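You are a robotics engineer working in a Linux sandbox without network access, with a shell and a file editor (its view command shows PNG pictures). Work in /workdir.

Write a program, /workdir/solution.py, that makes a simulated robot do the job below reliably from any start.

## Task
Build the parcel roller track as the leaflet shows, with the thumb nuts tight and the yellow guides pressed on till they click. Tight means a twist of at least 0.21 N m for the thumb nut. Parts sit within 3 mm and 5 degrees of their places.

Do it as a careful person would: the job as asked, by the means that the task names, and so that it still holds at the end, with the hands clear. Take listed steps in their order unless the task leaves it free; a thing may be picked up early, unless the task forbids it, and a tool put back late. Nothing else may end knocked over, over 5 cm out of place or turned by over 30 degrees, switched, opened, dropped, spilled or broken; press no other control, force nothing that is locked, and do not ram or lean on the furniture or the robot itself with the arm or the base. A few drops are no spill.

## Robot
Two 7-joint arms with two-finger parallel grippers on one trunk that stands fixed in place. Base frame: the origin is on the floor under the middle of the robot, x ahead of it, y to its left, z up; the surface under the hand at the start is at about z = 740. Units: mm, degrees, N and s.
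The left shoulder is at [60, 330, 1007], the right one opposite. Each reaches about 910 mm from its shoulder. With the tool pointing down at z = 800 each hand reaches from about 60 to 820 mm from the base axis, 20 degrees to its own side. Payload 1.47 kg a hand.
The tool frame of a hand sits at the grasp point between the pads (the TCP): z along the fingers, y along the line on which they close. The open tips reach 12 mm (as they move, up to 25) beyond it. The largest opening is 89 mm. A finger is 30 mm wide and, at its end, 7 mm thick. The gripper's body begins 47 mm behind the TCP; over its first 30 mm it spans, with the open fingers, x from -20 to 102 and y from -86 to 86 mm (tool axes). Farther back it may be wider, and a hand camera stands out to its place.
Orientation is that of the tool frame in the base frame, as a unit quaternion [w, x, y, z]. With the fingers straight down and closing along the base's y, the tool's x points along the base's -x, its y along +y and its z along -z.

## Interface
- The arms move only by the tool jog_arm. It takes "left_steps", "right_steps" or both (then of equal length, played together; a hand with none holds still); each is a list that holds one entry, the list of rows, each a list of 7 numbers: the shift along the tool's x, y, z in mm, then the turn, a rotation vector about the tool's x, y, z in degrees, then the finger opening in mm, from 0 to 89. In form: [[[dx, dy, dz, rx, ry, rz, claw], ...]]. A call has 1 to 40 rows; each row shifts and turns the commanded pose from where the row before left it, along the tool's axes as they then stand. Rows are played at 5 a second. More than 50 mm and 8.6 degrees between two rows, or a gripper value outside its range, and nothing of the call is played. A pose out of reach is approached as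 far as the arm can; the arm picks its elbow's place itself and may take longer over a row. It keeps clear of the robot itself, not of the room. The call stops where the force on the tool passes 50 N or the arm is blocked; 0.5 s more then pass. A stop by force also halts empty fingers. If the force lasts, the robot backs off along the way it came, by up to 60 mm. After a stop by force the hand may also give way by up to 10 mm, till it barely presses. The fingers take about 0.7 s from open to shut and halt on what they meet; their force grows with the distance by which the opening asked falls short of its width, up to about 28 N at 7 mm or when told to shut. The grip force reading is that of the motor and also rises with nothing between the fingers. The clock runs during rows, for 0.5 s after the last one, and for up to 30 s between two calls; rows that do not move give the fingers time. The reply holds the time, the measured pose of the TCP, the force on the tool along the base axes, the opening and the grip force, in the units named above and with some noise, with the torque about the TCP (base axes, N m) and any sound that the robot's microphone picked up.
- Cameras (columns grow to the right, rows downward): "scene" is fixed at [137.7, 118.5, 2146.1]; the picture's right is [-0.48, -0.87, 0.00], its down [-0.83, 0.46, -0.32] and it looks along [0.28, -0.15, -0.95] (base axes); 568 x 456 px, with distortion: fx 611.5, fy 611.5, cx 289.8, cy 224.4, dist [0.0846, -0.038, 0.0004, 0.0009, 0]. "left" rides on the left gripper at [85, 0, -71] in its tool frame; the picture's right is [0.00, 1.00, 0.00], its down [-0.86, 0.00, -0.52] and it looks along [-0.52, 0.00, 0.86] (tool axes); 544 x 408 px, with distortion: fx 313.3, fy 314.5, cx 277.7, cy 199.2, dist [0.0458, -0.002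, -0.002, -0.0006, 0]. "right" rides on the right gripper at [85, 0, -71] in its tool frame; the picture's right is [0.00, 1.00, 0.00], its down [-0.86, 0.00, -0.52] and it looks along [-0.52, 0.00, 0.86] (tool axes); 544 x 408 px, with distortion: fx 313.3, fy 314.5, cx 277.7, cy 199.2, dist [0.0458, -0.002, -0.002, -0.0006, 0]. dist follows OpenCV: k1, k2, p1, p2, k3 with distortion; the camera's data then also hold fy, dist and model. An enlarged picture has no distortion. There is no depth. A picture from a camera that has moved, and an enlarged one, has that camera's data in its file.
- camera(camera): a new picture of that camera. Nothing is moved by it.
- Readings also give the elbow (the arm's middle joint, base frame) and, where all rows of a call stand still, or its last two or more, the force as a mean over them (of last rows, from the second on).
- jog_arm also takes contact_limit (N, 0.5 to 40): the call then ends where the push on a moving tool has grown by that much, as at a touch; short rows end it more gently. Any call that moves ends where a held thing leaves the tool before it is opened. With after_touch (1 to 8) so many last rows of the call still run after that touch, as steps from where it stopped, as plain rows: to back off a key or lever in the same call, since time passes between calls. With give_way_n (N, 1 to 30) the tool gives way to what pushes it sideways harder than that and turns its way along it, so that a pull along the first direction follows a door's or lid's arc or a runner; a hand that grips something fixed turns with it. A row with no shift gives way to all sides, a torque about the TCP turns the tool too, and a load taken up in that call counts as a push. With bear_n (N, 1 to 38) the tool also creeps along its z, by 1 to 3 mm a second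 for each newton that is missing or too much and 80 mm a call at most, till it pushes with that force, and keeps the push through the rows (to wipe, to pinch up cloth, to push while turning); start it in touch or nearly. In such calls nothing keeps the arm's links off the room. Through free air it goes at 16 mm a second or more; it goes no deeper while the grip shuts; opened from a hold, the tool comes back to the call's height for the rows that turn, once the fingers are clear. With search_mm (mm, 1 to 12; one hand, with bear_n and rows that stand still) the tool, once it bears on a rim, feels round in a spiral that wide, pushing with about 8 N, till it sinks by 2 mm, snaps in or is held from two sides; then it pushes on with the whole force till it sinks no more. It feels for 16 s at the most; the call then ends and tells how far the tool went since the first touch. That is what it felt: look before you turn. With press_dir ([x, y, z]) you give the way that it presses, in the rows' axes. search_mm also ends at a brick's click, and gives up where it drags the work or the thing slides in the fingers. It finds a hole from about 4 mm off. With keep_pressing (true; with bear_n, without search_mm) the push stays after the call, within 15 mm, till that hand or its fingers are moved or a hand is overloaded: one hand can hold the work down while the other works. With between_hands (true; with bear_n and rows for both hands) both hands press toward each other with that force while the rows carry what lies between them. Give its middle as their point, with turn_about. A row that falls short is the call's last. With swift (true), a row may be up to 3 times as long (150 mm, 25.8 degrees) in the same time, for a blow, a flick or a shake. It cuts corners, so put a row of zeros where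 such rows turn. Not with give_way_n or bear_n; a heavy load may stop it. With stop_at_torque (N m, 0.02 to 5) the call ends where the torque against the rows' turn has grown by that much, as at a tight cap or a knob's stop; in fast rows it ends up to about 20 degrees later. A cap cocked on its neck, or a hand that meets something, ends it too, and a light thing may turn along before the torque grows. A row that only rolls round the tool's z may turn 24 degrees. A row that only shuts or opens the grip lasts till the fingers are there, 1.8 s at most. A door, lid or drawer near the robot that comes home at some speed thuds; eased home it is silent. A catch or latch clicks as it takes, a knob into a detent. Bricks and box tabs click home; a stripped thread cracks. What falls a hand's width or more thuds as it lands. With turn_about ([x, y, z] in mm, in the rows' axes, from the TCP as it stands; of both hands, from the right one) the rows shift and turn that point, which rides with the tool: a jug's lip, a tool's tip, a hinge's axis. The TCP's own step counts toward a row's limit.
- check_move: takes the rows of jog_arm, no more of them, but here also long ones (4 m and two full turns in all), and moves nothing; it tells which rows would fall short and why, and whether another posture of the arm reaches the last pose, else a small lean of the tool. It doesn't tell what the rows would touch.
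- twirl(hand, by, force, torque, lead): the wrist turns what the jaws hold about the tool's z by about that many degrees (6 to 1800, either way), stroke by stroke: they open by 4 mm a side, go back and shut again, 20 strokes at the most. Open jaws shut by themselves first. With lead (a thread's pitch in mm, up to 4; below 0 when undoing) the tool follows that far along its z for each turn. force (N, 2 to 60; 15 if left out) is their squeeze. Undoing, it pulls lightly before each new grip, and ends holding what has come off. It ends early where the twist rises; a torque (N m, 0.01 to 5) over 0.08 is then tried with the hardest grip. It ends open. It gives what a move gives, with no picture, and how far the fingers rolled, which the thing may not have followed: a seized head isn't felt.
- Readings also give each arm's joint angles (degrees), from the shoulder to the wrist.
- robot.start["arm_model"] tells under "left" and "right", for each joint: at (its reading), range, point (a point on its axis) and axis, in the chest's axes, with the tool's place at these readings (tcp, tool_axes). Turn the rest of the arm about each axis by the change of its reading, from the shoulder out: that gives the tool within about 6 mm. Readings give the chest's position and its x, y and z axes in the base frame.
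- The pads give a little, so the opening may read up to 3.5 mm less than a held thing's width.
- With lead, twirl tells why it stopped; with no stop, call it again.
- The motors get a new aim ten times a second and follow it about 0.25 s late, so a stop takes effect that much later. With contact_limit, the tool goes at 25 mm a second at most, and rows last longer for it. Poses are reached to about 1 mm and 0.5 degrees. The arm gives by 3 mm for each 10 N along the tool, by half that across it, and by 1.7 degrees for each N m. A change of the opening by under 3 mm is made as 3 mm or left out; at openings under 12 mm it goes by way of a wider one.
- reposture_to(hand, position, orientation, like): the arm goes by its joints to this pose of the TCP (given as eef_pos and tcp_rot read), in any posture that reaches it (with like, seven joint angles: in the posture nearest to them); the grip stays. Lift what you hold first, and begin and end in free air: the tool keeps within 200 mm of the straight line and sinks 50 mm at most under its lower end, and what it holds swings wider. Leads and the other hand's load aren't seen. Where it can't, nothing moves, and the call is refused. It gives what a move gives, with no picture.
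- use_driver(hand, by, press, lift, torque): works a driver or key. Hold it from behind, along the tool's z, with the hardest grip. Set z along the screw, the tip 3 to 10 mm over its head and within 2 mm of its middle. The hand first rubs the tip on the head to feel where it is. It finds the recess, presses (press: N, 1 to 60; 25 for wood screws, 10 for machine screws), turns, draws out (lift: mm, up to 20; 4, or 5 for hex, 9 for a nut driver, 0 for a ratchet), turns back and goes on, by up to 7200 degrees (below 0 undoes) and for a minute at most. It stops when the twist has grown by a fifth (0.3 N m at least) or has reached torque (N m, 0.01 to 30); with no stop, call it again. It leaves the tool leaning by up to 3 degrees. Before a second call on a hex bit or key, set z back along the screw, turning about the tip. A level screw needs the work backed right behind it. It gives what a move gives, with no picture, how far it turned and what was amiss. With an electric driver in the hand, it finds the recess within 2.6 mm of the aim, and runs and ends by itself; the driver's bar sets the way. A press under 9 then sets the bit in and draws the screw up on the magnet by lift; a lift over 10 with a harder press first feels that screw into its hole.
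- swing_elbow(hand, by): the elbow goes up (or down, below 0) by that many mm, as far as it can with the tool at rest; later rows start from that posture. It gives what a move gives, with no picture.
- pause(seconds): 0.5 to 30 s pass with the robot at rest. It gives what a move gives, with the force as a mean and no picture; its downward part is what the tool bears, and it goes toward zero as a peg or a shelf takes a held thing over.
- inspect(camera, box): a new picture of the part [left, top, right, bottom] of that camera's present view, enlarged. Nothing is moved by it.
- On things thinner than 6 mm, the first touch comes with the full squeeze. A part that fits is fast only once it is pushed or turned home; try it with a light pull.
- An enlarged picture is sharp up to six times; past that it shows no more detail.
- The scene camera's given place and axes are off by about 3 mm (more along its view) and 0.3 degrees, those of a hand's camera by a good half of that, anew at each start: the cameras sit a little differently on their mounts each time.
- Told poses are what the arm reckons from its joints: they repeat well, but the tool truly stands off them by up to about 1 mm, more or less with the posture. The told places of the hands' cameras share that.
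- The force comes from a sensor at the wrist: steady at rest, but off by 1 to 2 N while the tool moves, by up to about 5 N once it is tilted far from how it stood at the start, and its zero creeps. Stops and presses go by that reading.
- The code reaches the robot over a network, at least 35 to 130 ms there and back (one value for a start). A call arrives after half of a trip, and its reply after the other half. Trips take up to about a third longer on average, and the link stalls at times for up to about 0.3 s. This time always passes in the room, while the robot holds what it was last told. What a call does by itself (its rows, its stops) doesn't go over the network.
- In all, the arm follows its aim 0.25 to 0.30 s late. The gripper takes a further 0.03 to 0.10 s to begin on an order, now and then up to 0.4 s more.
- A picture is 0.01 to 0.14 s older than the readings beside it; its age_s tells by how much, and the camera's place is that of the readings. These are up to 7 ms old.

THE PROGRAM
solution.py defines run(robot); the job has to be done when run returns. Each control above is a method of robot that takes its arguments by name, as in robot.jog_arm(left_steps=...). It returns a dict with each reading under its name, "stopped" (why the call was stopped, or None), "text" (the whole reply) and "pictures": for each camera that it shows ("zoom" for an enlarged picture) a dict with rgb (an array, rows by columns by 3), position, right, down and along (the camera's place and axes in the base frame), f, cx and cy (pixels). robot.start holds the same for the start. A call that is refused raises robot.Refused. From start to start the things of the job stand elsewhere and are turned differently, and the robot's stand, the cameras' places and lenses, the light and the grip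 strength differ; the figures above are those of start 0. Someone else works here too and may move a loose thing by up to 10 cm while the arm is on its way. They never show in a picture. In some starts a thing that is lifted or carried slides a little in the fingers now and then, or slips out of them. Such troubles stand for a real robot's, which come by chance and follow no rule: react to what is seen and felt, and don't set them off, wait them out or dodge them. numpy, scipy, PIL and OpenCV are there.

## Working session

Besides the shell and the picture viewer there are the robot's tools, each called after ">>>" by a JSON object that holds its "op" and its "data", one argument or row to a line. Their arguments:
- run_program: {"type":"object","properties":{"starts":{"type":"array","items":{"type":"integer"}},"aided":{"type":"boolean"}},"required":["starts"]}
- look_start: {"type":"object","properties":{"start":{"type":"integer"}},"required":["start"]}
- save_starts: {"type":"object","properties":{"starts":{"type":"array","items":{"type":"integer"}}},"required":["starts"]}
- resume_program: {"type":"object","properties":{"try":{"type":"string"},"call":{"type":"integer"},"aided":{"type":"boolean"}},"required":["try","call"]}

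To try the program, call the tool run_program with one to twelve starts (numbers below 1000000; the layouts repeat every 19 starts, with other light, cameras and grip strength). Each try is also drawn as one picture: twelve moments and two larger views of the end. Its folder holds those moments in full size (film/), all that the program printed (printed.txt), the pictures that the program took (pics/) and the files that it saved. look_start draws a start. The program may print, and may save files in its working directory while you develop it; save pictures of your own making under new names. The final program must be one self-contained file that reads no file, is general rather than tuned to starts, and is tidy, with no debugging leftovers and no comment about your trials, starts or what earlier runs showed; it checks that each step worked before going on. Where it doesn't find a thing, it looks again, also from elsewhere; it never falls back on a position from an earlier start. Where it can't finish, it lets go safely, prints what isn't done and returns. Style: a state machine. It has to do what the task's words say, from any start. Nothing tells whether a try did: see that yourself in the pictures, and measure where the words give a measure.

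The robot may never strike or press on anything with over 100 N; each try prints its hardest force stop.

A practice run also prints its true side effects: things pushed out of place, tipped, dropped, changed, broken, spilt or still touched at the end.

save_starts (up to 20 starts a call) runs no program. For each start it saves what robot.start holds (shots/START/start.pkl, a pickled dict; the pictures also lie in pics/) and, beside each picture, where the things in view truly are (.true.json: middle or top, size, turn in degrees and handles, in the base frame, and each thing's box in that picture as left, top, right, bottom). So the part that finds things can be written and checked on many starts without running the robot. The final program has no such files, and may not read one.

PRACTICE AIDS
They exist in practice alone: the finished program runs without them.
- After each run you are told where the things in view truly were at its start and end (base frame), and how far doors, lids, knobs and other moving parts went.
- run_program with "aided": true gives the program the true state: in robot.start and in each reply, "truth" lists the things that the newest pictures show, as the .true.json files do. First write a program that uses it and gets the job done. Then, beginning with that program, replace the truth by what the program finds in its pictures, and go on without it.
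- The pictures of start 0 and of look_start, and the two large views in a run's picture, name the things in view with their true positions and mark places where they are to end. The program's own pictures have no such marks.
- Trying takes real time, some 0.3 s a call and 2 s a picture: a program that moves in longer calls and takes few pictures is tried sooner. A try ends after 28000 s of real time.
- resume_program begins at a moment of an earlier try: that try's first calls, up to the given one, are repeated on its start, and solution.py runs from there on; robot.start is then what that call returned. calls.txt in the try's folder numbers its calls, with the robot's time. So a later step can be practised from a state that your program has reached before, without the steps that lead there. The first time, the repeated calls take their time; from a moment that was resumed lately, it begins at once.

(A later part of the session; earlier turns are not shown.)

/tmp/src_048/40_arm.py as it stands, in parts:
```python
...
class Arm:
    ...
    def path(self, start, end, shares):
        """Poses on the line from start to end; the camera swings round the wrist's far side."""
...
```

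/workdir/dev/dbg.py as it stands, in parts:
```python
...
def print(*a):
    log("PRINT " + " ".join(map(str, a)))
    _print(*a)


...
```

```bash
cd /workdir; grep -n "^class \|^def \|    def " solution.py | sed -n 1,260p
```

```text
28:def make_pose(position, axes):
34:def shift(x=0.0, y=0.0, z=0.0):
38:def turn(x=0.0, y=0.0, z=0.0):
43:def twist(six):
47:def untwist(pose):
51:def invert(pose):
55:def place(pose, points):
59:def raised(pose, by):
63:def heading_of(vector):
67:def wrap(angle, period=360.0):
71:def levelled(pose):
76:def angle_between(a, b):
80:def apart(a, b):
84:def ramp(value, zero, one):
95:def block(xs, ys, zs):
99:def lathe(profile, at=(0.0, 0.0), sides=24, lobes=0.0):
107:class Solid:
110:    def __init__(self, paint, corners):
116:    def depth(self, points):
120:    def hides(self, eye, points):
128:    def cover(self, points, up, margin):
136:    def edge_samples(self):
150:class Shape:
153:    def __init__(self, solids):
161:    def edges(self):
173:    def skin(self):
178:    def moved(self, pose):
181:    def laid(self, rotation):
196:def room_shape():
205:def bed_shape():
218:def rail_shape():
232:def nut_shape():
238:def roller_shape():
247:def guide_shape():
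254:def stop_shape():
259:def tip_reach(opening):
264:def finger_blocks(opening):
269:        def slab(thickness, *heights):
277:def hand_points(opening):
286:def open_finger_tips():
306:class Lie:
318:def make_lie(shape, rotation, *rest, **named):
323:class Kind:
336:    def upright(self):
340:    def is_long(self):
377:def sample(image, uv):
383:def edge_field(rgb):
392:def paint_field(rgb):
413:class Outline:
422:    def pixels(self, pose):
425:    def slopes(self, pose):
431:    def paint_match(self, uv):
442:    def response(self, uv):
449:    def nearest_edges(self, pose, radius):
466:class View:
469:    def __init__(self, picture):
479:    def edges(self):
483:    def paints(self):
486:    def pixel(self, points):
499:    def shows(self, uv, margin=4):
505:    def mask(self, bodies):
513:    def outline(self, shape, pose, others=()):
542:def unstacked(uv, normals, lengths, rim):
554:class Fit:
560:def outlines_of(views, shape, pose, others):
566:def judge(views, shape, pose, others=()):
585:def search(views, shape, pose, spans, others=()):
609:def refine(views, shape, pose, spread, others=(), prior=None):
633:class Part:
641:class Slot:
652:def make_slots():
662:def on_mat(bed):
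667:def within(ranges, points):
672:def overlap(things, points, margin, way=(0, 0, 1)):
685:class Table:
688:    def __init__(self, bed):
695:    def slots_of(self, kind):
698:    def empty_slots(self, kind):
701:    def laid(self, *kinds, but=None):
705:    def assembly(self, but=None):
708:    def built(self, *kinds):
713:    def things(self, but=None):
720:    def mishaps(self, part):
724:    def part_for(self, slot):
737:    def record(self, slot, found):
744:    def seat(self, slot):
751:    def misfit(self, slot, found):
758:    def bears(self, part):
767:    def open_seats(self, part):
772:    def spans(self, part):
776:    def over_mat(self, points):
779:    def over_bed(self, points):
782:    def grounded(self, lie, pose):
795:    def rests(self, part, eye):
828:def stitch(whole, tiles, zoom=2.6):
847:def bar_candidates(view, paint, bar, centre, ranges, count):
891:def find_track(view, track):
907:def best_fit(views, starts, spans, table):
924:def fit_resting(view, kind, guess, table, close_up):
934:def fit_best(view, kind, guesses, table, close_up):
946:def look_alikes(kind, guess):
951:def fit_closely(views, part, table):
961:def way_up(views, part):
982:def fit_held(view, lie, pose):
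994:def shows_guide_end(camera, pose):
1002:def fit_held_guide(view, lie, pose):
1016:def fit_finger_tips(views):
1025:def paint_out_assembly(view, table):
1032:def find_parts(views, table, phantoms, known):
1063:def surest(rated, least):
1072:def clash(a, b):
1090:class Trouble(Exception):
1094:def tool_pose(position, heading, lean=0.0):
1099:class Arm:
1102:    def __init__(self, robot, side):
1113:    def pose(self):
1119:    def width(self):
1123:    def force(self):
1127:    def torque(self):
1131:    def parked(self):
1135:    def twisted(self):
1140:    def grips(self):
1144:    def azimuth(self, point):
1147:    def slack(self, tool):
1155:    def drawn_in(self, tool):
1160:    def strain(self, tool):
1168:    def path(self, start, end, shares):
1181:    def eased(self, start, end, step):
1192:    def rows_to(self, poses, opening=None):
1201:    def play(self, rows, **options):
1215:    def move(self, *stations, opening=None, step=45.0):
1230:    def feel(self, offset, limit, step=3.0):
1241:    def lower(self, level, idle):
1258:    def tug(self, height):
1262:    def press(self, force):
1278:    def grip_anew(self, start, opening):
1284:    def stroke(self, angle, torque):
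1292:    def wring(self, angle, torque):
1300:    def set_fingers(self, opening):
1303:    def come_off(self, opening):
1308:    def reposture(self, pose, like):
1314:    def gate(self, azimuth):
1322:    def park(self):
1326:    def unpark(self, azimuth):
1330:    def corrected(self, view):
1337:    def picture(self):
1340:    def look(self):
1343:    def vantage(self, centre, ahead, aside, height, heading):
1348:    def overview(self, vantage):
1355:    def calibrate(self):
1369:    def viewpoint(self, corners, heading):
1388:def enlarged_view(robot, camera):
1411:class Plan:
1421:    def held(self):
1425:def tilt_of(tool):
1429:def grip_pose(lie, pose, spot, flip=0, lean=0):
1436:def rolled(pose, shape, roll):
1442:def grips(arm, part, table):
1465:def make_room(plan, things, goal_things=None):
1482:def cheapest(plans, is_clear, tries=150):
1493:def carry_cost(arm, grip, tool):
1499:def plan_carry(arms, part, goals, table):
1512:def slot_goals(table, slot):
1525:def mat_goals(table, part, tipped=False, count=8):
1547:def plan_held(arm, part, held, goals, table):
1556:def taker_grip(part, pose, spot):
1564:def plan_turn_over(arms, part, table):
1580:def plan_stroke(arms, knob, table, slot):
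1599:def plan_press(arms, point, table, slot):
1610:def way_out(arms, part, direction, table):
1625:def plan_nudge(arms, part, table):
1640:    def is_clear(plan):
1650:def route(arm, target, points, things, margin, level=0.0):
1665:def peck_offsets(kind):
1687:class State(Enum):
1708:def squared(held):
1715:class Job:
1718:    def __init__(self, robot):
1729:    def run(self):
1738:    def step(self, state):
1754:    def go(self, arm, target, opening=None, swing=SWING):
1771:    def park(self):
1781:    def view_of(self, corners, arm, heading=None):
1791:    def nearer_arm(self, point):
1794:    def overviews(self):
1805:    def locate_track(self, view, least=SEEN):
1819:    def locate_held(self, view):
1827:    def locate_laid(self, view, slot):
1837:    def make_plan(self):
1851:    def update_part(self, part):
1856:    def let_go(self):
1860:    def leave_in(self, slot, fast):
1867:    def take_again(self, found, why):
1875:    def finish_slot(self):
1883:    def calibrate(self):
1891:    def find_bed(self):
1900:    def check_bed(self):
1909:    def survey(self):
1922:    def choose(self):
1939:    def look(self):
1959:    def approach(self):
1982:    def nudge(self):
2000:    def grip(self):
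2026:    def turn_over(self):
2059:    def set_down(self):
2082:    def place(self):
2107:    def check(self):
2121:    def tighten(self):
2152:    def press(self):
2170:    def review(self):
2189:    def recover(self):
2203:def run(robot):
```

```bash
cd /workdir; sed -n 1685,2204p solution.py
```

```text
class State(Enum):
    CALIBRATE = auto()      # find how the hand cameras sit
    FIND_BED = auto()       # find the bed, and with it the mat
    CHECK_BED = auto()      # look at it closely
    SURVEY = auto()         # find the loose parts
    CHOOSE = auto()         # take the next place in the leaflet's order, and a part for it
    LOOK = auto()           # look at that part closely
    APPROACH = auto()       # plan, and bring the open hand over it
    NUDGE = auto()          # push a part that is hemmed in to where it can be gripped
    GRIP = auto()
    TURN_OVER = auto()      # pass a long part that lay the wrong way up to the other hand
    SET_DOWN = auto()       # put it on the mat, to take it anew
    PLACE = auto()          # bring it to its place and feel it in
    CHECK = auto()          # see that it sits there
    TIGHTEN = auto()
    PRESS = auto()
    REVIEW = auto()         # look over the whole track after a step of the leaflet
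    RECOVER = auto()        # let go and get clear after a trouble
    END = auto()


def squared(held):
    """A part's pose in the tool frame once the pads have centred and aligned it."""
    x = held[:3, 0] * (1, 0, 1) / math.hypot(held[0, 0], held[2, 0])
    y = np.array([0.0, math.copysign(1.0, held[1, 1]), 0.0])
    return make_pose(held[:3, 3] * (1, 0, 1), np.c_[x, y, np.cross(x, y)])


class Job:
    """The state machine. Each state is the method of its name, and returns the next state."""

    def __init__(self, robot):
        self.robot = robot
        self.arms = [Arm(robot, side) for side in ("right", "left")]
        self.arm = self.arms[0]         # the one at work; the other is parked
        self.table, self.bed_known = None, False
        self.slot = self.part = self.plan = self.close_up = self.after_grip = None
        self.held = None                # the pose of self.part in the tool frame while it is held
        self.phantoms = []              # parts that a closer look did not bear out
        self.misses = 0                 # such looks in a row; each next one is from another side
        self.reviewed, self.troubles = set(), 0

    def run(self):
        state = State.CALIBRATE
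        while state is not State.END:
            state = self.step(state)
        slots = self.table.slots if self.table else make_slots()
        left = [f"the {slot.kind.name} of place {number} {slot.doubt or 'is not fitted'}"
                for number, slot in enumerate(slots, 1) if slot.doubt or not slot.done]
        print("Not done: " + "; ".join(left) if left else "The roller track is built.")

    def step(self, state):
        try:
            return getattr(self, state.name.lower())()
        except (Trouble, self.robot.Refused) as trouble:
            print(f"Trouble in {state.name}: {trouble}")
            self.troubles += 1
            for arm in self.arms:
                if not isinstance(trouble, Trouble):
                    arm.aim = arm.pose
            if self.troubles > MOST_TROUBLES + 3:
                return State.END
            carrying = self.held is not None and self.arm.grips
            return State.SET_DOWN if carrying and state is not State.SET_DOWN else State.RECOVER

    # ---- moving and looking ----

    def go(self, arm, target, opening=None, swing=SWING):
        """Takes the arm and its load to the target, over all that is in the way."""
        if arm is not self.arm:
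            self.park()
            self.arm = arm
        arm.unpark(arm.azimuth(target[:3, 3]))
        things = self.table.things() if self.table else []
        widths = arm.width, opening or arm.width
        points = np.vstack([hand_points(round(width)) for width in widths])
        if self.held is None:
            level = FREE_AIR_Z - 15 if math.dist(arm.aim[:2, 3], target[:2, 3]) > 120 else 0
            arm.move(*route(arm, target, points, things, 12, level), opening=opening)
        else:
            points = np.vstack([points, *(place(turn(y=angle) @ self.held, self.part.lie.shape.skin)
                                          for angle in (-swing, swing))])
            arm.move(*route(arm, target, points, things, 9), step=30)

    def park(self):
        arm = self.arm
        try:
            if not arm.parked:
                self.go(arm, arm.gate(arm.azimuth(arm.aim[:3, 3])), WIDE_OPEN)
        except Trouble:
            if arm.pose[2, 3] < FREE_AIR_Z:
                raise
        arm.park()

    def view_of(self, corners, arm, heading=None):
        """A hand camera's view of the corners; that arm's if it can get there."""
        for arm in sorted(self.arms, key=lambda other: other is not arm):
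            way = heading_of(arm.aim[:3, 0]) if heading is None else heading
            tool = arm.viewpoint(corners, way)
            if tool is not None:
                self.go(arm, tool, WIDE_OPEN)
                return arm.look()
        raise Trouble("no hand camera can see the place")

    def nearer_arm(self, point):
        return min(self.arms, key=lambda arm: math.dist(arm.shoulder, point))

    def overviews(self):
        """Sets of wide views: both hands' from several places, then the scene camera's."""
        self.park()
        for arm in self.arms:
            arm.park()
        centre = self.table.room[:3, 3] if self.table else np.array([WORK_X, 0.0, BED_Z])
        for spot in VANTAGES:
            poses = {arm: arm.vantage(centre, *spot) for arm in self.arms}
            yield (arm.overview(pose) for arm, pose in poses.items() if arm.slack(pose) > 5)
        yield [enlarged_view(self.robot, "scene")]

    def locate_track(self, view, least=SEEN):
        """Updates the bed's pose from a hand camera's view of it and its rails."""
        table = self.table
        others = table.laid(NUT, GUIDE, STOP)
        if self.held is not None:
            others.append((self.part.lie.shape, self.arm.pose @ self.held))
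        prior = on_mat(table.bed)
        rough = search([view], table.track, prior, (5, 5, 0, 0, 0, 1.25), others)
        fit = refine([view], table.track, rough, (1.7, 1.7, 0.7, 0.01, 0.01, 0.4), others, prior)
        self.bed_known = fit.match > least
        if not self.bed_known:
            raise Trouble("the bed is not where it was")
        table.bed = fit.pose

    def locate_held(self, view):
        """Updates how the part sits in the fingers. Returns whether the view shows it there."""
        fit = fit_held_guide if self.part.kind is GUIDE else fit_held
        pose = fit(view, self.part.lie, self.arm.pose @ self.held)
        if pose is not None:
            self.held = invert(self.arm.pose) @ pose
        return pose is not None

    def locate_laid(self, view, slot):
        """The pose, in the bed's frame, in which the view shows the slot's part; or None."""
        table, shape = self.table, slot.kind.upright.shape
        others, expected = table.assembly(but=slot), table.bed @ slot.found
        spans = (15 if slot.kind is GUIDE else 6, 6, 0, 0, 0, 30 if slot.kind is NUT else 2)
        near, astray = (refine([view], shape, pose, (1, 1, 1, 0.1, 1, 10), others)
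                        for pose in (expected, search([view], shape, expected, spans, others)))
        fit = astray if astray.match > near.match + 0.03 else near
        return invert(table.bed) @ fit.pose if fit.match > SEEN else None

    def make_plan(self):
        """How to take the part, and the state that follows the grip."""
        arms, part, table = self.arms, self.part, self.table
        if part.lie is part.kind.upright:
            plan, after = plan_carry(arms, part, slot_goals(table, self.slot), table), State.PLACE
        elif part.kind.is_long:
            plan, after = plan_turn_over(arms, part, table), State.TURN_OVER
        else:
            goals = mat_goals(table, part, tipped=True)
            plan, after = plan_carry(arms, part, goals, table), State.SET_DOWN
        if plan is None:
            plan, after = plan_carry(arms, part, mat_goals(table, part), table), State.SET_DOWN
        return plan, after

    def update_part(self, part):
        self.table.loose = [part] + [other for other in self.table.loose if other is not self.part
                                     and not (other.kind is part.kind and clash(other, part))]
        self.part = part

    def let_go(self):
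        self.arm.set_fingers(round(self.part.lie.width + RELEASE_GAP))
        self.held = None

    def leave_in(self, slot, fast):
        """Lets go of the part in the slot; fast tells whether it has caught there."""
        self.let_go()
        self.slot, slot.engaged = slot, fast
        self.table.record(slot, raised(self.table.seat(slot), slot.kind.proud))
        return State.CHECK

    def take_again(self, found, why):
        """Counts the slot's part as loose again, where it was found."""
        slot, table = self.slot, self.table
        print(f"The {slot.kind.name} {why}; it is taken again.")
        table.loose.append(Part(slot.kind, slot.kind.upright, table.bed @ found))
        table.record(slot, None)
        return State.CHOOSE

    def finish_slot(self):
        kind, self.slot.done = self.slot.kind, True
        if kind in self.reviewed or not all(slot.done for slot in self.table.slots_of(kind)):
            return State.CHOOSE
        return State.REVIEW

    # ---- states ----

    def calibrate(self):
        for arm in self.arms:
            arm.park()
        for arm in self.arms[::-1]:
            self.arm = arm
            arm.calibrate()
        return State.FIND_BED

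    def find_bed(self):
        for view in itertools.chain.from_iterable(self.overviews()):
            seen = find_track(view, self.table.built() if self.table else BED)
            if seen is not None:
                self.table = self.table or Table(seen)
                self.table.bed = seen
                return State.CHECK_BED
        raise Trouble("the bed is nowhere to be seen")

    def check_bed(self):
        table = self.table
        view = self.view_of(place(table.bed, BED.box), self.arm, 0)
        table.bed = search([view], table.built(), on_mat(table.bed), (28, 28, 0, 0, 0, 4))
        self.locate_track(view, PLAINLY_SEEN)
        if self.slot is None:
            table.room = on_mat(table.bed)
        return State.SURVEY

    def survey(self):
        table, found = self.table, []
        wanted = [slot.kind for slot in table.slots if slot.found is None]
        for views in self.overviews() if wanted else ():
            found = find_parts(list(views), table, self.phantoms, found)
            if sum(sureness > PLAINLY_SEEN for sureness, _ in found) == len(wanted):
                break
        table.loose = [part for _, part in found]
        if wanted and not any(part.kind is wanted[0] for part in table.loose):
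            self.phantoms, self.troubles = [], self.troubles + MOST_TROUBLES // 3
            raise Trouble(f"no {wanted[0].name} is to be seen")
        return State.CHOOSE

    def choose(self):
        table = self.table
        slot = self.slot = next((slot for slot in table.slots if not slot.done), None)
        if slot is None or (slot.tries >= MOST_TRIES and not slot.engaged):
            self.park()
            return State.END
        if slot.tries >= MOST_TRIES:
            slot.doubt = "may not be fast"
            return self.finish_slot()
        slot.tries += 1
        if self.arm.twisted:
            self.park()
        if slot.found is not None:
            return State.CHECK
        self.part = table.part_for(slot)
        return State.LOOK if self.part else State.SURVEY

    def look(self):
        guess, kind, table = self.part, self.part.kind, self.table
        plan, _ = self.make_plan()
        arm = plan.arm if plan else self.nearer_arm(guess.pose[:3, 3])
        heading = (heading_of(plan.grip[:3, 0]) if plan else 0) + 100 * self.misses
        view = self.view_of(place(guess.pose, guess.lie.shape.box), arm, heading)
        part, fit = fit_best(view, kind, look_alikes(kind, guess.pose), table, True)
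        if fit.match < PLAINLY_SEEN:
            paint_out_assembly(view, table)
            nearby = bar_candidates(view, kind.paint, kind.bar, guess.pose, [(-240, 240)] * 2, 3)
            guesses = [*(pose for _, pose in nearby), guess.pose]
            part, fit = fit_best(view, kind, guesses, table, True)
        if fit.match < SEEN or not table.spans(part):
            self.phantoms.append(guess)
            self.misses += 1
            raise Trouble(f"the {kind.name} is not where it seemed to be")
        self.close_up, self.misses = view, 0
        self.update_part(fit_closely([view], part, table))
        return State.APPROACH if apart(part.pose, guess.pose) < 25 else State.CHOOSE

    def approach(self):
        part = self.part
        plan, self.after_grip = self.make_plan()
        if plan is None:
            return State.NUDGE
        self.go(plan.arm, raised(plan.grip, part.lie.depth + 40), plan.opening)
        view, shape, others = plan.arm.look(), part.lie.shape, self.table.assembly()
        rough = search([view], shape, part.pose, (5, 5, 0, 0, 0, 2), others)
        fit = refine([view], shape, rough, (3, *LEVEL_SPREAD[1:]), others)
        if fit.match < (PLAINLY_SEEN if part.kind is RAIL else SEEN):   # its notches look alike
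            self.table.failed_grips.append(plan.grip)
            return State.CHOOSE
        seen = replace(part, pose=fit.pose)
        self.update_part(fit_closely([self.close_up, view], seen, self.table))
        if self.part.lie is not part.lie or apart(self.part.pose, part.pose) > 6:
            return State.CHOOSE
        moved = self.part.pose @ invert(part.pose)
        if part.lie.is_round or angle_between(moved[:3, 0], (1, 0, 0)) > 90:
            moved = shift(*self.part.pose[:3, 3] - part.pose[:3, 3])
        self.plan = replace(plan, grip=moved @ plan.grip,
                            part=replace(plan.part, pose=moved @ plan.part.pose))
        return State.GRIP

    def nudge(self):
        part, table = self.part, self.table
        plan = plan_nudge(self.arms, part, table) if table.mishaps(part) else None
        table.awkward.append(part.pose)
        if plan is None:
            raise Trouble(f"no hand can get at the {part.kind.name}")
        arm, slide, above = plan.arm, plan.goal[:3, 3] - part.pose[:3, 3], part.lie.depth + 15
        ahead = slide / np.linalg.norm(slide)
        self.go(arm, raised(plan.grip, above), 0)
        if arm.feel((0, 0, -above), TOUCH + 1, step=4):
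            raise Trouble(f"the fingers met something behind the {part.kind.name}")
        arm.feel(slide + 10 * ahead, TUG, step=5)
        gone = max((arm.aim[:3, 3] - plan.grip[:3, 3]) @ ahead - 10, 0.0)
        self.update_part(replace(part, pose=shift(*gone * ahead) @ part.pose))
        clear = shift(*-6 * ahead) @ arm.aim
        arm.move(clear, raised(clear, above + 20))
        return State.CHOOSE

    def grip(self):
        arm, plan, part = self.arm, self.plan, self.part
        above = (part.lie.depth + 5) * part.pose[:3, 2]
        self.table.failed_grips.append(plan.grip)
        arm.move(shift(*above) @ plan.grip)
        if arm.feel(-above, TOUCH + 1, step=4) and arm.pose[2, 3] > plan.grip[2, 3] + 4:
            raise Trouble(f"the fingers met something on their way to the {part.kind.name}")
        arm.set_fingers(0)
        if not -4.5 < arm.width - part.lie.width < 3:
            width = arm.width
            arm.set_fingers(plan.opening)
            raise Trouble(f"the fingers shut to {width} mm on the {part.kind.name}")
        self.table.failed_grips.pop()
        self.held = squared(invert(arm.pose) @ plan.part.pose)
        self.table.loose.remove(part)
        if part.kind is ROLLER and not self.table.over_bed(part.pose[:3, 3]):
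            self.table.chocks.append(levelled(part.pose))
        if arm.tug(12):
            return self.after_grip
        for slot in self.table.empty_slots(part.kind):
            if apart(part.pose, self.table.bed @ slot.home) < 10:
                return self.leave_in(slot, fast=True)
        self.let_go()
        self.table.awkward.append(part.pose)
        raise Trouble(f"the {part.kind.name} is held fast")

    def turn_over(self):
        giver, part, table = self.arm, self.part, self.table
        taker = next(arm for arm in self.arms if arm is not giver)
        offer = self.plan.goal @ invert(self.held)
        giver.move(raised(giver.aim, 70), step=30)
        self.go(giver, offer, swing=WIDE_SWING)
        if not (self.locate_held(giver.look()) and giver.grips):
            raise Trouble(f"the {part.kind.name} is not in the fingers as it was")
        upright, take = taker_grip(part, giver.pose @ self.held, invert(self.held)[0, 3])
        ready = take @ shift(z=-70)
        try:
            taker.unpark(0)
            taker.move(ready, opening=45)
            taker.move(take @ shift(z=-30))
            if taker.feel(30 * take[:3, 2], TOUCH + 1):
                raise Trouble(f"the other hand bumped into the {part.kind.name}")
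            taker.set_fingers(0)
            if not -4.5 < taker.width - part.kind.upright.width < 3:
                raise Trouble(f"the other hand missed the {part.kind.name}")
        except Trouble:
            taker.set_fingers(45)
            taker.move(taker.aim @ shift(z=-70), taker.gate(0))
            taker.park()
            raise
        self.part, self.arm = Part(part.kind, part.kind.upright, upright), taker
        self.held, self.plan = squared(invert(taker.pose) @ upright), None
        giver.set_fingers(50)
        giver.move(giver.aim @ shift(z=-70), giver.gate(0))
        giver.park()
        if part.kind is RAIL:
            self.plan = plan_held(taker, self.part, self.held, slot_goals(table, self.slot), table)
        return State.PLACE if self.plan else State.SET_DOWN

    def set_down(self):
        arm, part, table = self.arm, self.part, self.table
        if not arm.tug(12):
            raise Trouble(f"the {part.kind.name} is held fast")
        tipped = self.plan is not None and abs(self.plan.goal[2, 0]) > 0.9
        plan = plan_held(arm, part, self.held, mat_goals(table, part, tipped), table)
        if plan is None:
            raise Trouble(f"there is no room to set the {part.kind.name} down")
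        goal = plan.goal
        self.go(arm, raised(goal, 25) @ invert(self.held), swing=WIDE_SWING)
        above = 8 if self.locate_held(arm.look()) else 25
        arm.move(raised(goal, above) @ invert(self.held))
        arm.feel((0, 0, -above - 12), TOUCH, step=2)
        self.let_go()
        table.loose.append(Part(part.kind, part.kind.upright, goal @ turn(y=90)) if tipped
                           else replace(part, pose=goal))
        grip = arm.aim
        arm.move(raised(grip, 45))
        if self.plan is not None and self.after_grip is not State.SET_DOWN:
            table.failed_grips.append(grip)
            self.park()
        return State.CHOOSE if self.bed_known else State.FIND_BED

    def place(self):
        arm, slot, table, kind = self.arm, self.slot, self.table, self.slot.kind
        in_bed = invert(table.bed) @ self.plan.goal
        leeway = 3.2 + kind.upright.shape.high[1] * abs(in_bed[2, 1]) * (kind is not ROLLER)
        droop = 0.1 * abs(invert(self.held)[0, 3])
        self.go(arm, raised(self.plan.goal, kind.entry + 10 + droop) @ invert(self.held))
        idle = arm.force
        for peck in peck_offsets(kind):
            view = arm.look()
            if not self.locate_held(view):
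                raise Trouble(f"the {kind.name} is not in the fingers as it was")
            self.locate_track(view)
            tool = table.bed @ in_bed @ peck @ invert(self.held)
            hand = place(tool, hand_points(round(kind.upright.width + RELEASE_GAP)))
            if arm.slack(tool) < 0 or overlap(table.things(), hand, 0.0) > 2:
                raise Trouble(f"the {kind.name} has slid too far in the fingers")
            arm.move(raised(tool, kind.entry + 4), step=20)
            touched = arm.lower(tool[2, 3] + leeway, idle)
            clicked = touched and kind.bedding > 0 and arm.press(kind.bedding)
            if clicked or (touched and arm.pose[2, 3] - tool[2, 3] < leeway):
                return self.leave_in(slot, fast=clicked)
            if not arm.tug(max(tool[2, 3] + kind.entry + 10 - arm.aim[2, 3], 6)):
                return self.leave_in(slot, fast=True)
        raise Trouble(f"the {kind.name} does not go into its place")

    def check(self):
        slot, table, kind = self.slot, self.table, self.slot.kind
        view = self.view_of(place(table.bed @ slot.found, kind.upright.shape.box), self.arm)
        self.locate_track(view)
        found = self.locate_laid(view, slot)
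        sideways, high, angle = table.misfit(slot, found)
        if sideways < 2.3 and high < kind.proud + 3.3 and angle < (2 if kind.is_long else 6):
            table.record(slot, found)
        elif not slot.engaged:
            return self.take_again(slot.found if found is None else found, "is not in its place")
        if kind is NUT:
            return State.TIGHTEN
        return State.PRESS if kind.push else self.finish_slot()

    def tighten(self):
        slot, table = self.slot, self.table
        height = float(np.clip(slot.found[2, 3] - slot.home[2, 3], 0, NUT.proud))
        knob = place(table.bed @ slot.home, (0, 0, KNOB_Z + height))
        plan = plan_stroke(self.arms, knob, table, slot)
        if plan is None:
            raise Trouble("no hand can turn the thumb nut")
        arm, start = plan.arm, plan.grip
        self.go(arm, raised(start, 28), plan.opening)
        if arm.feel((0, 0, -28), TOUCH + 1, step=4):
            raise Trouble("the fingers met something on their way to the thumb nut")
        idle, tight, slot.engaged = arm.force, arm.torque[2] + TIGHT, True
        for count in range(MOST_STROKES):
            late = 0 if height else 10 * (count % 3)    # to meet the ribs of a nut at rest anew
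            arm.grip_anew(start @ turn(z=late), plan.opening)
            if not -4.5 < arm.width - NUT.upright.width < 5:
                slot.engaged = False
                raise Trouble("the thumb nut is not between the fingers")
            if arm.stroke(STROKE - late, SEATED):
                arm.grip_anew(start, plan.opening)
                if arm.wring(STROKE, tight):
                    arm.come_off(plan.opening)
                    slot.found = slot.home
                    return self.finish_slot()
            sink = min(height, THREAD_PITCH * STROKE / 360)
            start = shift(*GIVE_ACROSS / 3 * (arm.force - idle)[:2], -sink) @ start
            height -= sink
            slot.found = raised(slot.home, height)
        arm.come_off(plan.opening)
        return self.take_again(slot.found, "does not get tight")

    def press(self):
        slot, table, kind = self.slot, self.table, self.slot.kind
        top = place(table.bed @ slot.found, (0, 0, kind.upright.shape.high[2]))
        plan = plan_press(self.arms, top, table, slot)
        if plan is None:
            raise Trouble(f"no hand can press on the {kind.name}")
        arm = plan.arm
        self.go(arm, raised(plan.grip, 20), 0)
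        if not arm.feel((0, 0, -30), TOUCH, step=2):
            raise Trouble(f"the {kind.name} is not under the fingers")
        slot.engaged |= arm.press(kind.push)
        high = arm.pose[2, 3] - plan.grip[2, 3] + slot.found[2, 3] - slot.home[2, 3]
        arm.move(raised(arm.aim, 25))
        if not slot.engaged and (kind is GUIDE or high > 2.8):
            return self.take_again(slot.found, "has not gone home")
        slot.found = raised(slot.found, slot.home[2, 3] - slot.found[2, 3])
        return self.finish_slot()

    def review(self):
        table, kind = self.table, self.slot.kind
        view = self.view_of(place(table.bed, BED.box), self.arm, 0)
        self.locate_track(view)
        self.reviewed.add(kind)
        for slot in table.slots:
            if slot.found is not None:
                found = self.locate_laid(view, slot)
                sideways, high, angle = table.misfit(slot, found)
                if sideways < 3 and high < 3 and angle < 5:
                    slot.doubt = slot.doubt.replace(OUT_OF_PLACE, "")
                    if slot.kind is RAIL and kind is NUT:
                        table.record(slot, found)
                elif slot.kind is kind:
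                    slot.done = False
                else:
                    slot.doubt = OUT_OF_PLACE
        return State.CHOOSE

    def recover(self):
        arm = self.arm
        if self.held is not None and arm.grips:
            arm.feel((0, 0, TABLE_Z - arm.aim[2, 3]), TOUCH, step=4)
        self.held = None
        arm.set_fingers(min(round(arm.width + RELEASE_GAP), WIDE_OPEN))
        self.park()
        if self.troubles > MOST_TROUBLES:
            return State.END
        if self.table is None:
            return State.CALIBRATE
        return State.CHECK_BED if self.bed_known else State.FIND_BED


def run(robot):
    Job(robot).run()
```

```bash
cd /workdir; python3 - <<'E'
import glob,os,json
for s in (5707,5708,5711):
    fs=sorted(glob.glob(f'runs/048_start{s}/pics/*.png'))
    print(s,[os.path.basename(f)[:-4] for f in fs if 'zoom' not in f])
E
cat runs/048_start5707/pics/042_right.json
```

```text
5707 ['000_left', '000_right', '000_scene', '007_left', '009_left', '011_left', '018_right', '020_right', '022_right', '027_right', '042_right', '047_right', '060_left', '073_right', '086_left', '1008_right', '100_right', '103_right', '111_right', '117_right', '119_right', '122_right', '134_right', '139_right', '151_left', '164_right', '176_left', '190_right', '193_right', '205_right', '210_right', '222_left', '235_right', '247_left', '261_right', '263_right', '270_right', '276_right', '278_right', '280_right', '282_right', '289_right', '294_right', '373_right', '375_right', '381_right', '388_right', '470_left', '472_left', '478_left', '483_left', '560_left', '562_left', '568_left', '573_left', '647_left', '652_right', '654_right', '666_right', '670_right', '682_left', '694_right', '706_left', '720_right', '722_right', '728_right', '733_right', '735_right',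 '737_right', '743_right', '748_right', '754_left', '756_left', '767_left', '771_right', '783_left', '795_right', '807_left', '821_left', '823_left', '829_left', '835_left', '840_right', '842_right', '848_right', '853_right', '859_left', '861_left', '867_left', '873_left', '875_left', '877_left', '883_left', '888_left', '890_left', '892_left', '898_left', '904_left', '906_left', '911_right', '913_right', '919_right', '932_right', '944_right', '946_right', '953_right', '962_right', '972_right', '974_right', '976_right', '982_right', '994_right']
5708 ['000_left', '000_right', '000_scene', '007_left', '009_left', '011_left', '018_right', '020_right', '022_right', '027_right', '042_right', '047_right', '059_left', '073_right', '085_left', '100_right', '103_right', '110_right', '118_right', '120_right', '123_right', '130_right', '136_right', '138_right', '140_right', '142_right', '149_right', '155_right', '239_right', '241_right', '248_right', '253_right', '334_left', '336_left', '342_left', '347_left', '423_right', '425_right', '432_right', '437_right', '511_right', '513_right', '515_right', '522_right', '527_right', '529_right', '531_right', '537_right', '542_right', '545_right', '547_right', '553_right', '558_right', '560_right', '562_right', '568_right', '573_right', '579_left', '581_left', '587_left', '592_left', '597_right', '599_right', '606_right', '611_right', '616_left', '618_left', '629_left', '633_right', '645_left', '659_left', '661_left', '667_left', '672_left', '674_left', '679_right', '681_right', '692_right', '696_right', '708_left', '721_right', '723_right', '729_right', '740_right', '752_right', '754_right', '760_right', '770_right', '782_right', '784_right', '786_right', '792_right', '804_right', '817_right']
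5711 ['000_left', '000_right', '000_scene', '007_left', '009_left', '011_left', '018_right', '020_right', '022_right', '027_right', '042_right', '047_right', '060_left', '074_right', '077_right', '085_right', '093_right', '096_right', '099_right', '106_right', '113_right', '115_right', '117_right', '120_right', '127_right', '132_right', '215_right', '217_right', '223_right', '229_right', '310_left', '312_left', '318_left', '324_left', '400_left', '402_left', '408_left', '414_left', '488_left', '490_left', '492_left', '499_left', '504_left', '509_right', '511_right', '517_right', '523_right', '528_left', '530_left', '536_left', '541_left', '543_left', '545_left', '551_left', '557_left', '559_left', '561_left', '567_left', '573_left', '575_left', '577_left', '583_left', '590_left', '592_left', '594_left', '600_left', '605_left', '607_left', '612_right', '614_right', '623_right', '627_right', '639_left', '652_right', '654_right', '660_right', '671_right', '683_right', '685_right', '692_right', '704_left', '713_right', '715_right', '721_right', '730_right', '742_right', '744_right', '746_right', '752_right', '765_right', '778_right']
{"position": [688.6, -121.4, 1059.0], "right": [0.0023, -1.0, 0.0018], "down": [-0.961, -0.0017, 0.2766], "along": [-0.2766, -0.0024, -0.961], "f": 313.3, "cx": 277.7, "cy": 199.2, "fy": 314.5, "dist": [0.0458, -0.002, -0.002, -0.0006, 0], "model": "radial", "age_s": 0.043}
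```

```bash
cd /workdir; mkdir -p /tmp/v; python3 - <<'E'
import cv2, numpy as np
def sheet(s,names,out):
    ims=[]
    for n in names:
        im=cv2.imread(f'runs/048_start{s}/pics/{n}.png'); im=cv2.resize(im,(544,408))
        cv2.putText(im,n,(5,20),0,0.7,(0,255,255),2); ims.append(im)
    while len(ims)%3: ims.append(np.zeros_like(ims[0]))
    cv2.imwrite(out,np.vstack([np.hstack(ims[i:i+3]) for i in range(0,len(ims),3)]))
sheet(5707,['119_right','122_right','190_right','193_right','261_right','263_right'],'/tmp/v/a.png')
sheet(5708,['674_left','679_right','681_right','692_right','721_right','723_right'],'/tmp/v/b.png')
sheet(5711,['607_left','612_right','614_right','623_right','652_right','654_right'],'/tmp/v/c.png')
E
```

```text
(no output)
```

View /tmp/v/a.png

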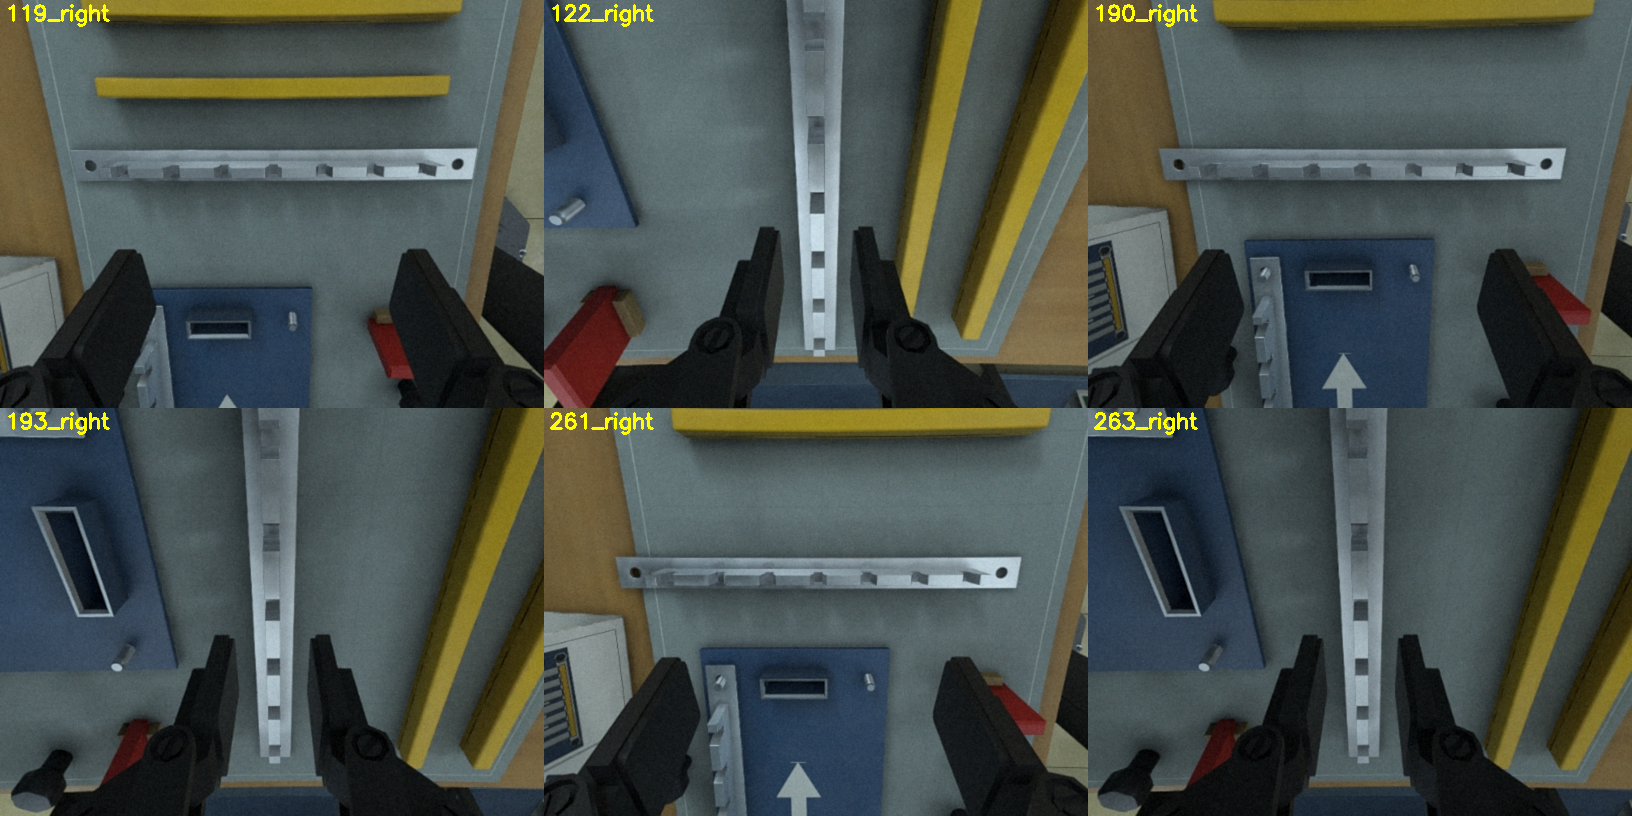

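View /tmp/v/b.png

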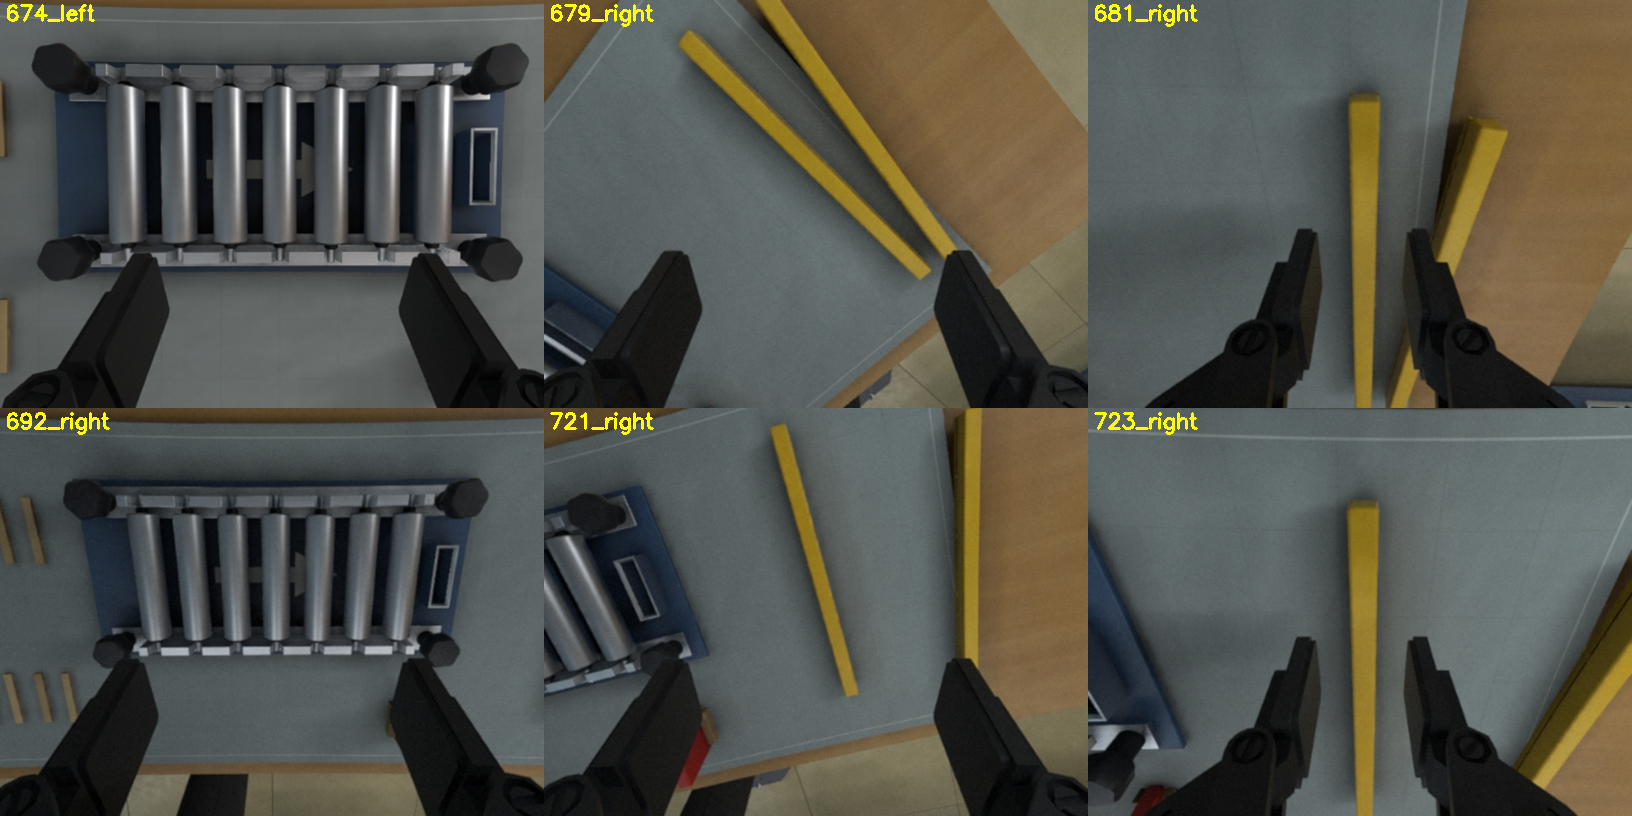

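View /tmp/v/c.png

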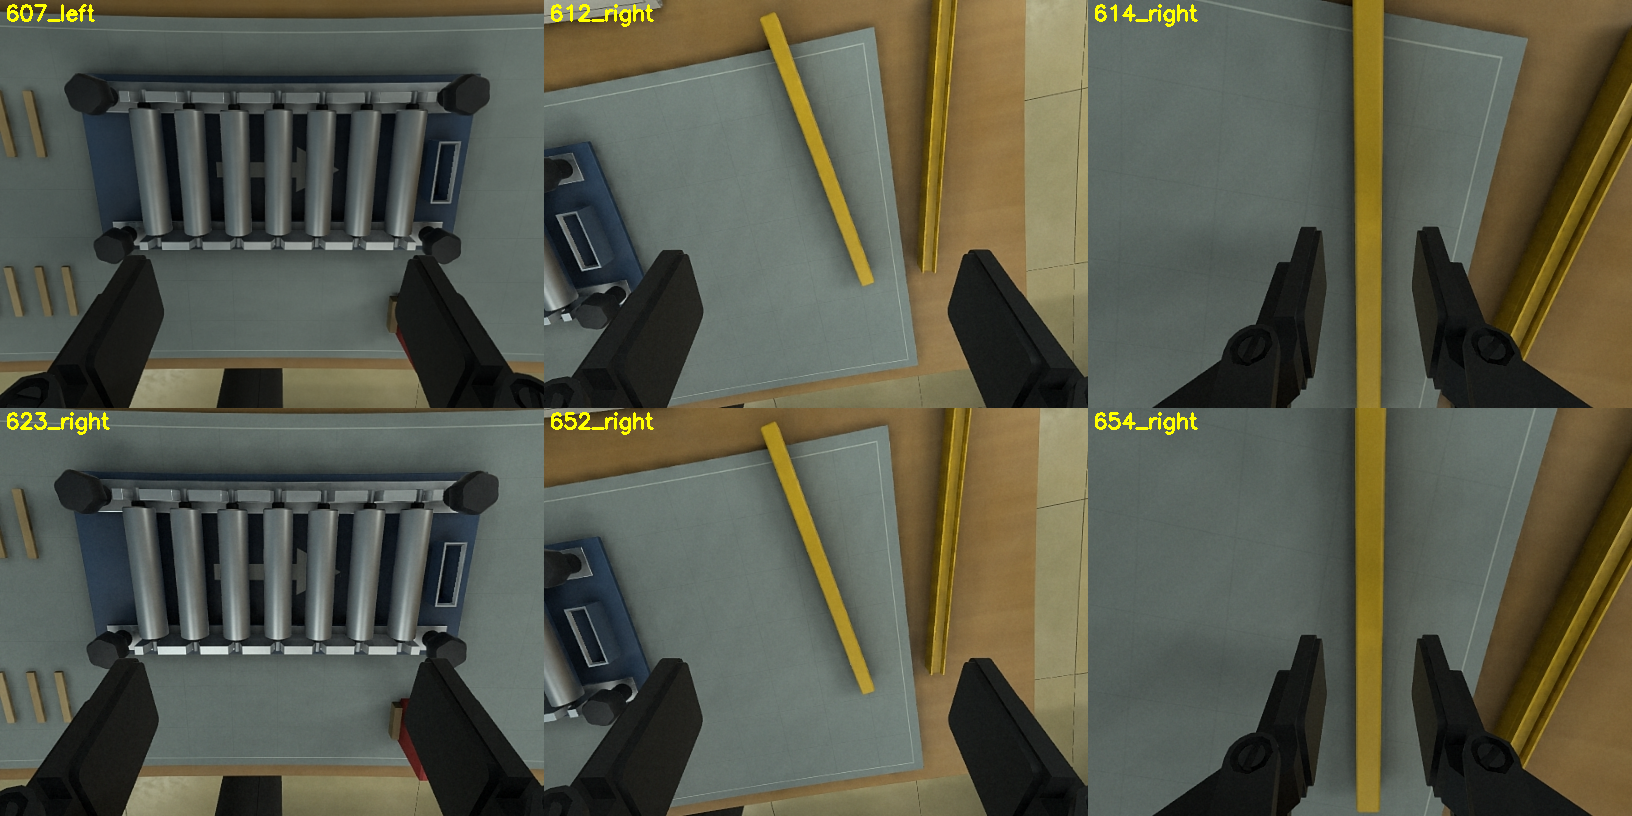

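```bash
cd /workdir; ls runs/048_start5711/film; python3 - <<'E'
import cv2, numpy as np
def sheet(s,names,out,cols=4):
    ims=[]
    for n in names:
        im=cv2.imread(f'runs/048_start{s}/pics/{n}.png'); im=cv2.resize(im,(476,357))
        cv2.putText(im,n,(5,20),0,0.7,(0,255,255),2); ims.append(im)
    while len(ims)%cols: ims.append(np.zeros_like(ims[0]))
    cv2.imwrite(out,np.vstack([np.hstack(ims[i:i+cols]) for i in range(0,len(ims),cols)]))
sheet(5711,['000_scene','027_right','047_right','074_right','077_right','085_right','096_right','099_right','106_right','113_right','115_right','117_right'],'/tmp/v/d.png')
sheet(5708,['000_scene','027_right','047_right','073_right','100_right','103_right','110_right','118_right','120_right','123_right','130_right','136_right'],'/tmp/v/e.png')
E
```

```text
00_0s.png
01_40s.png
02_106s.png
03_156s.png
04_222s.png
05_306s.png
06_473s.png
07_654s.png
08_807s.png
09_945s.png
10_1164s.png
11_1295s.png
```

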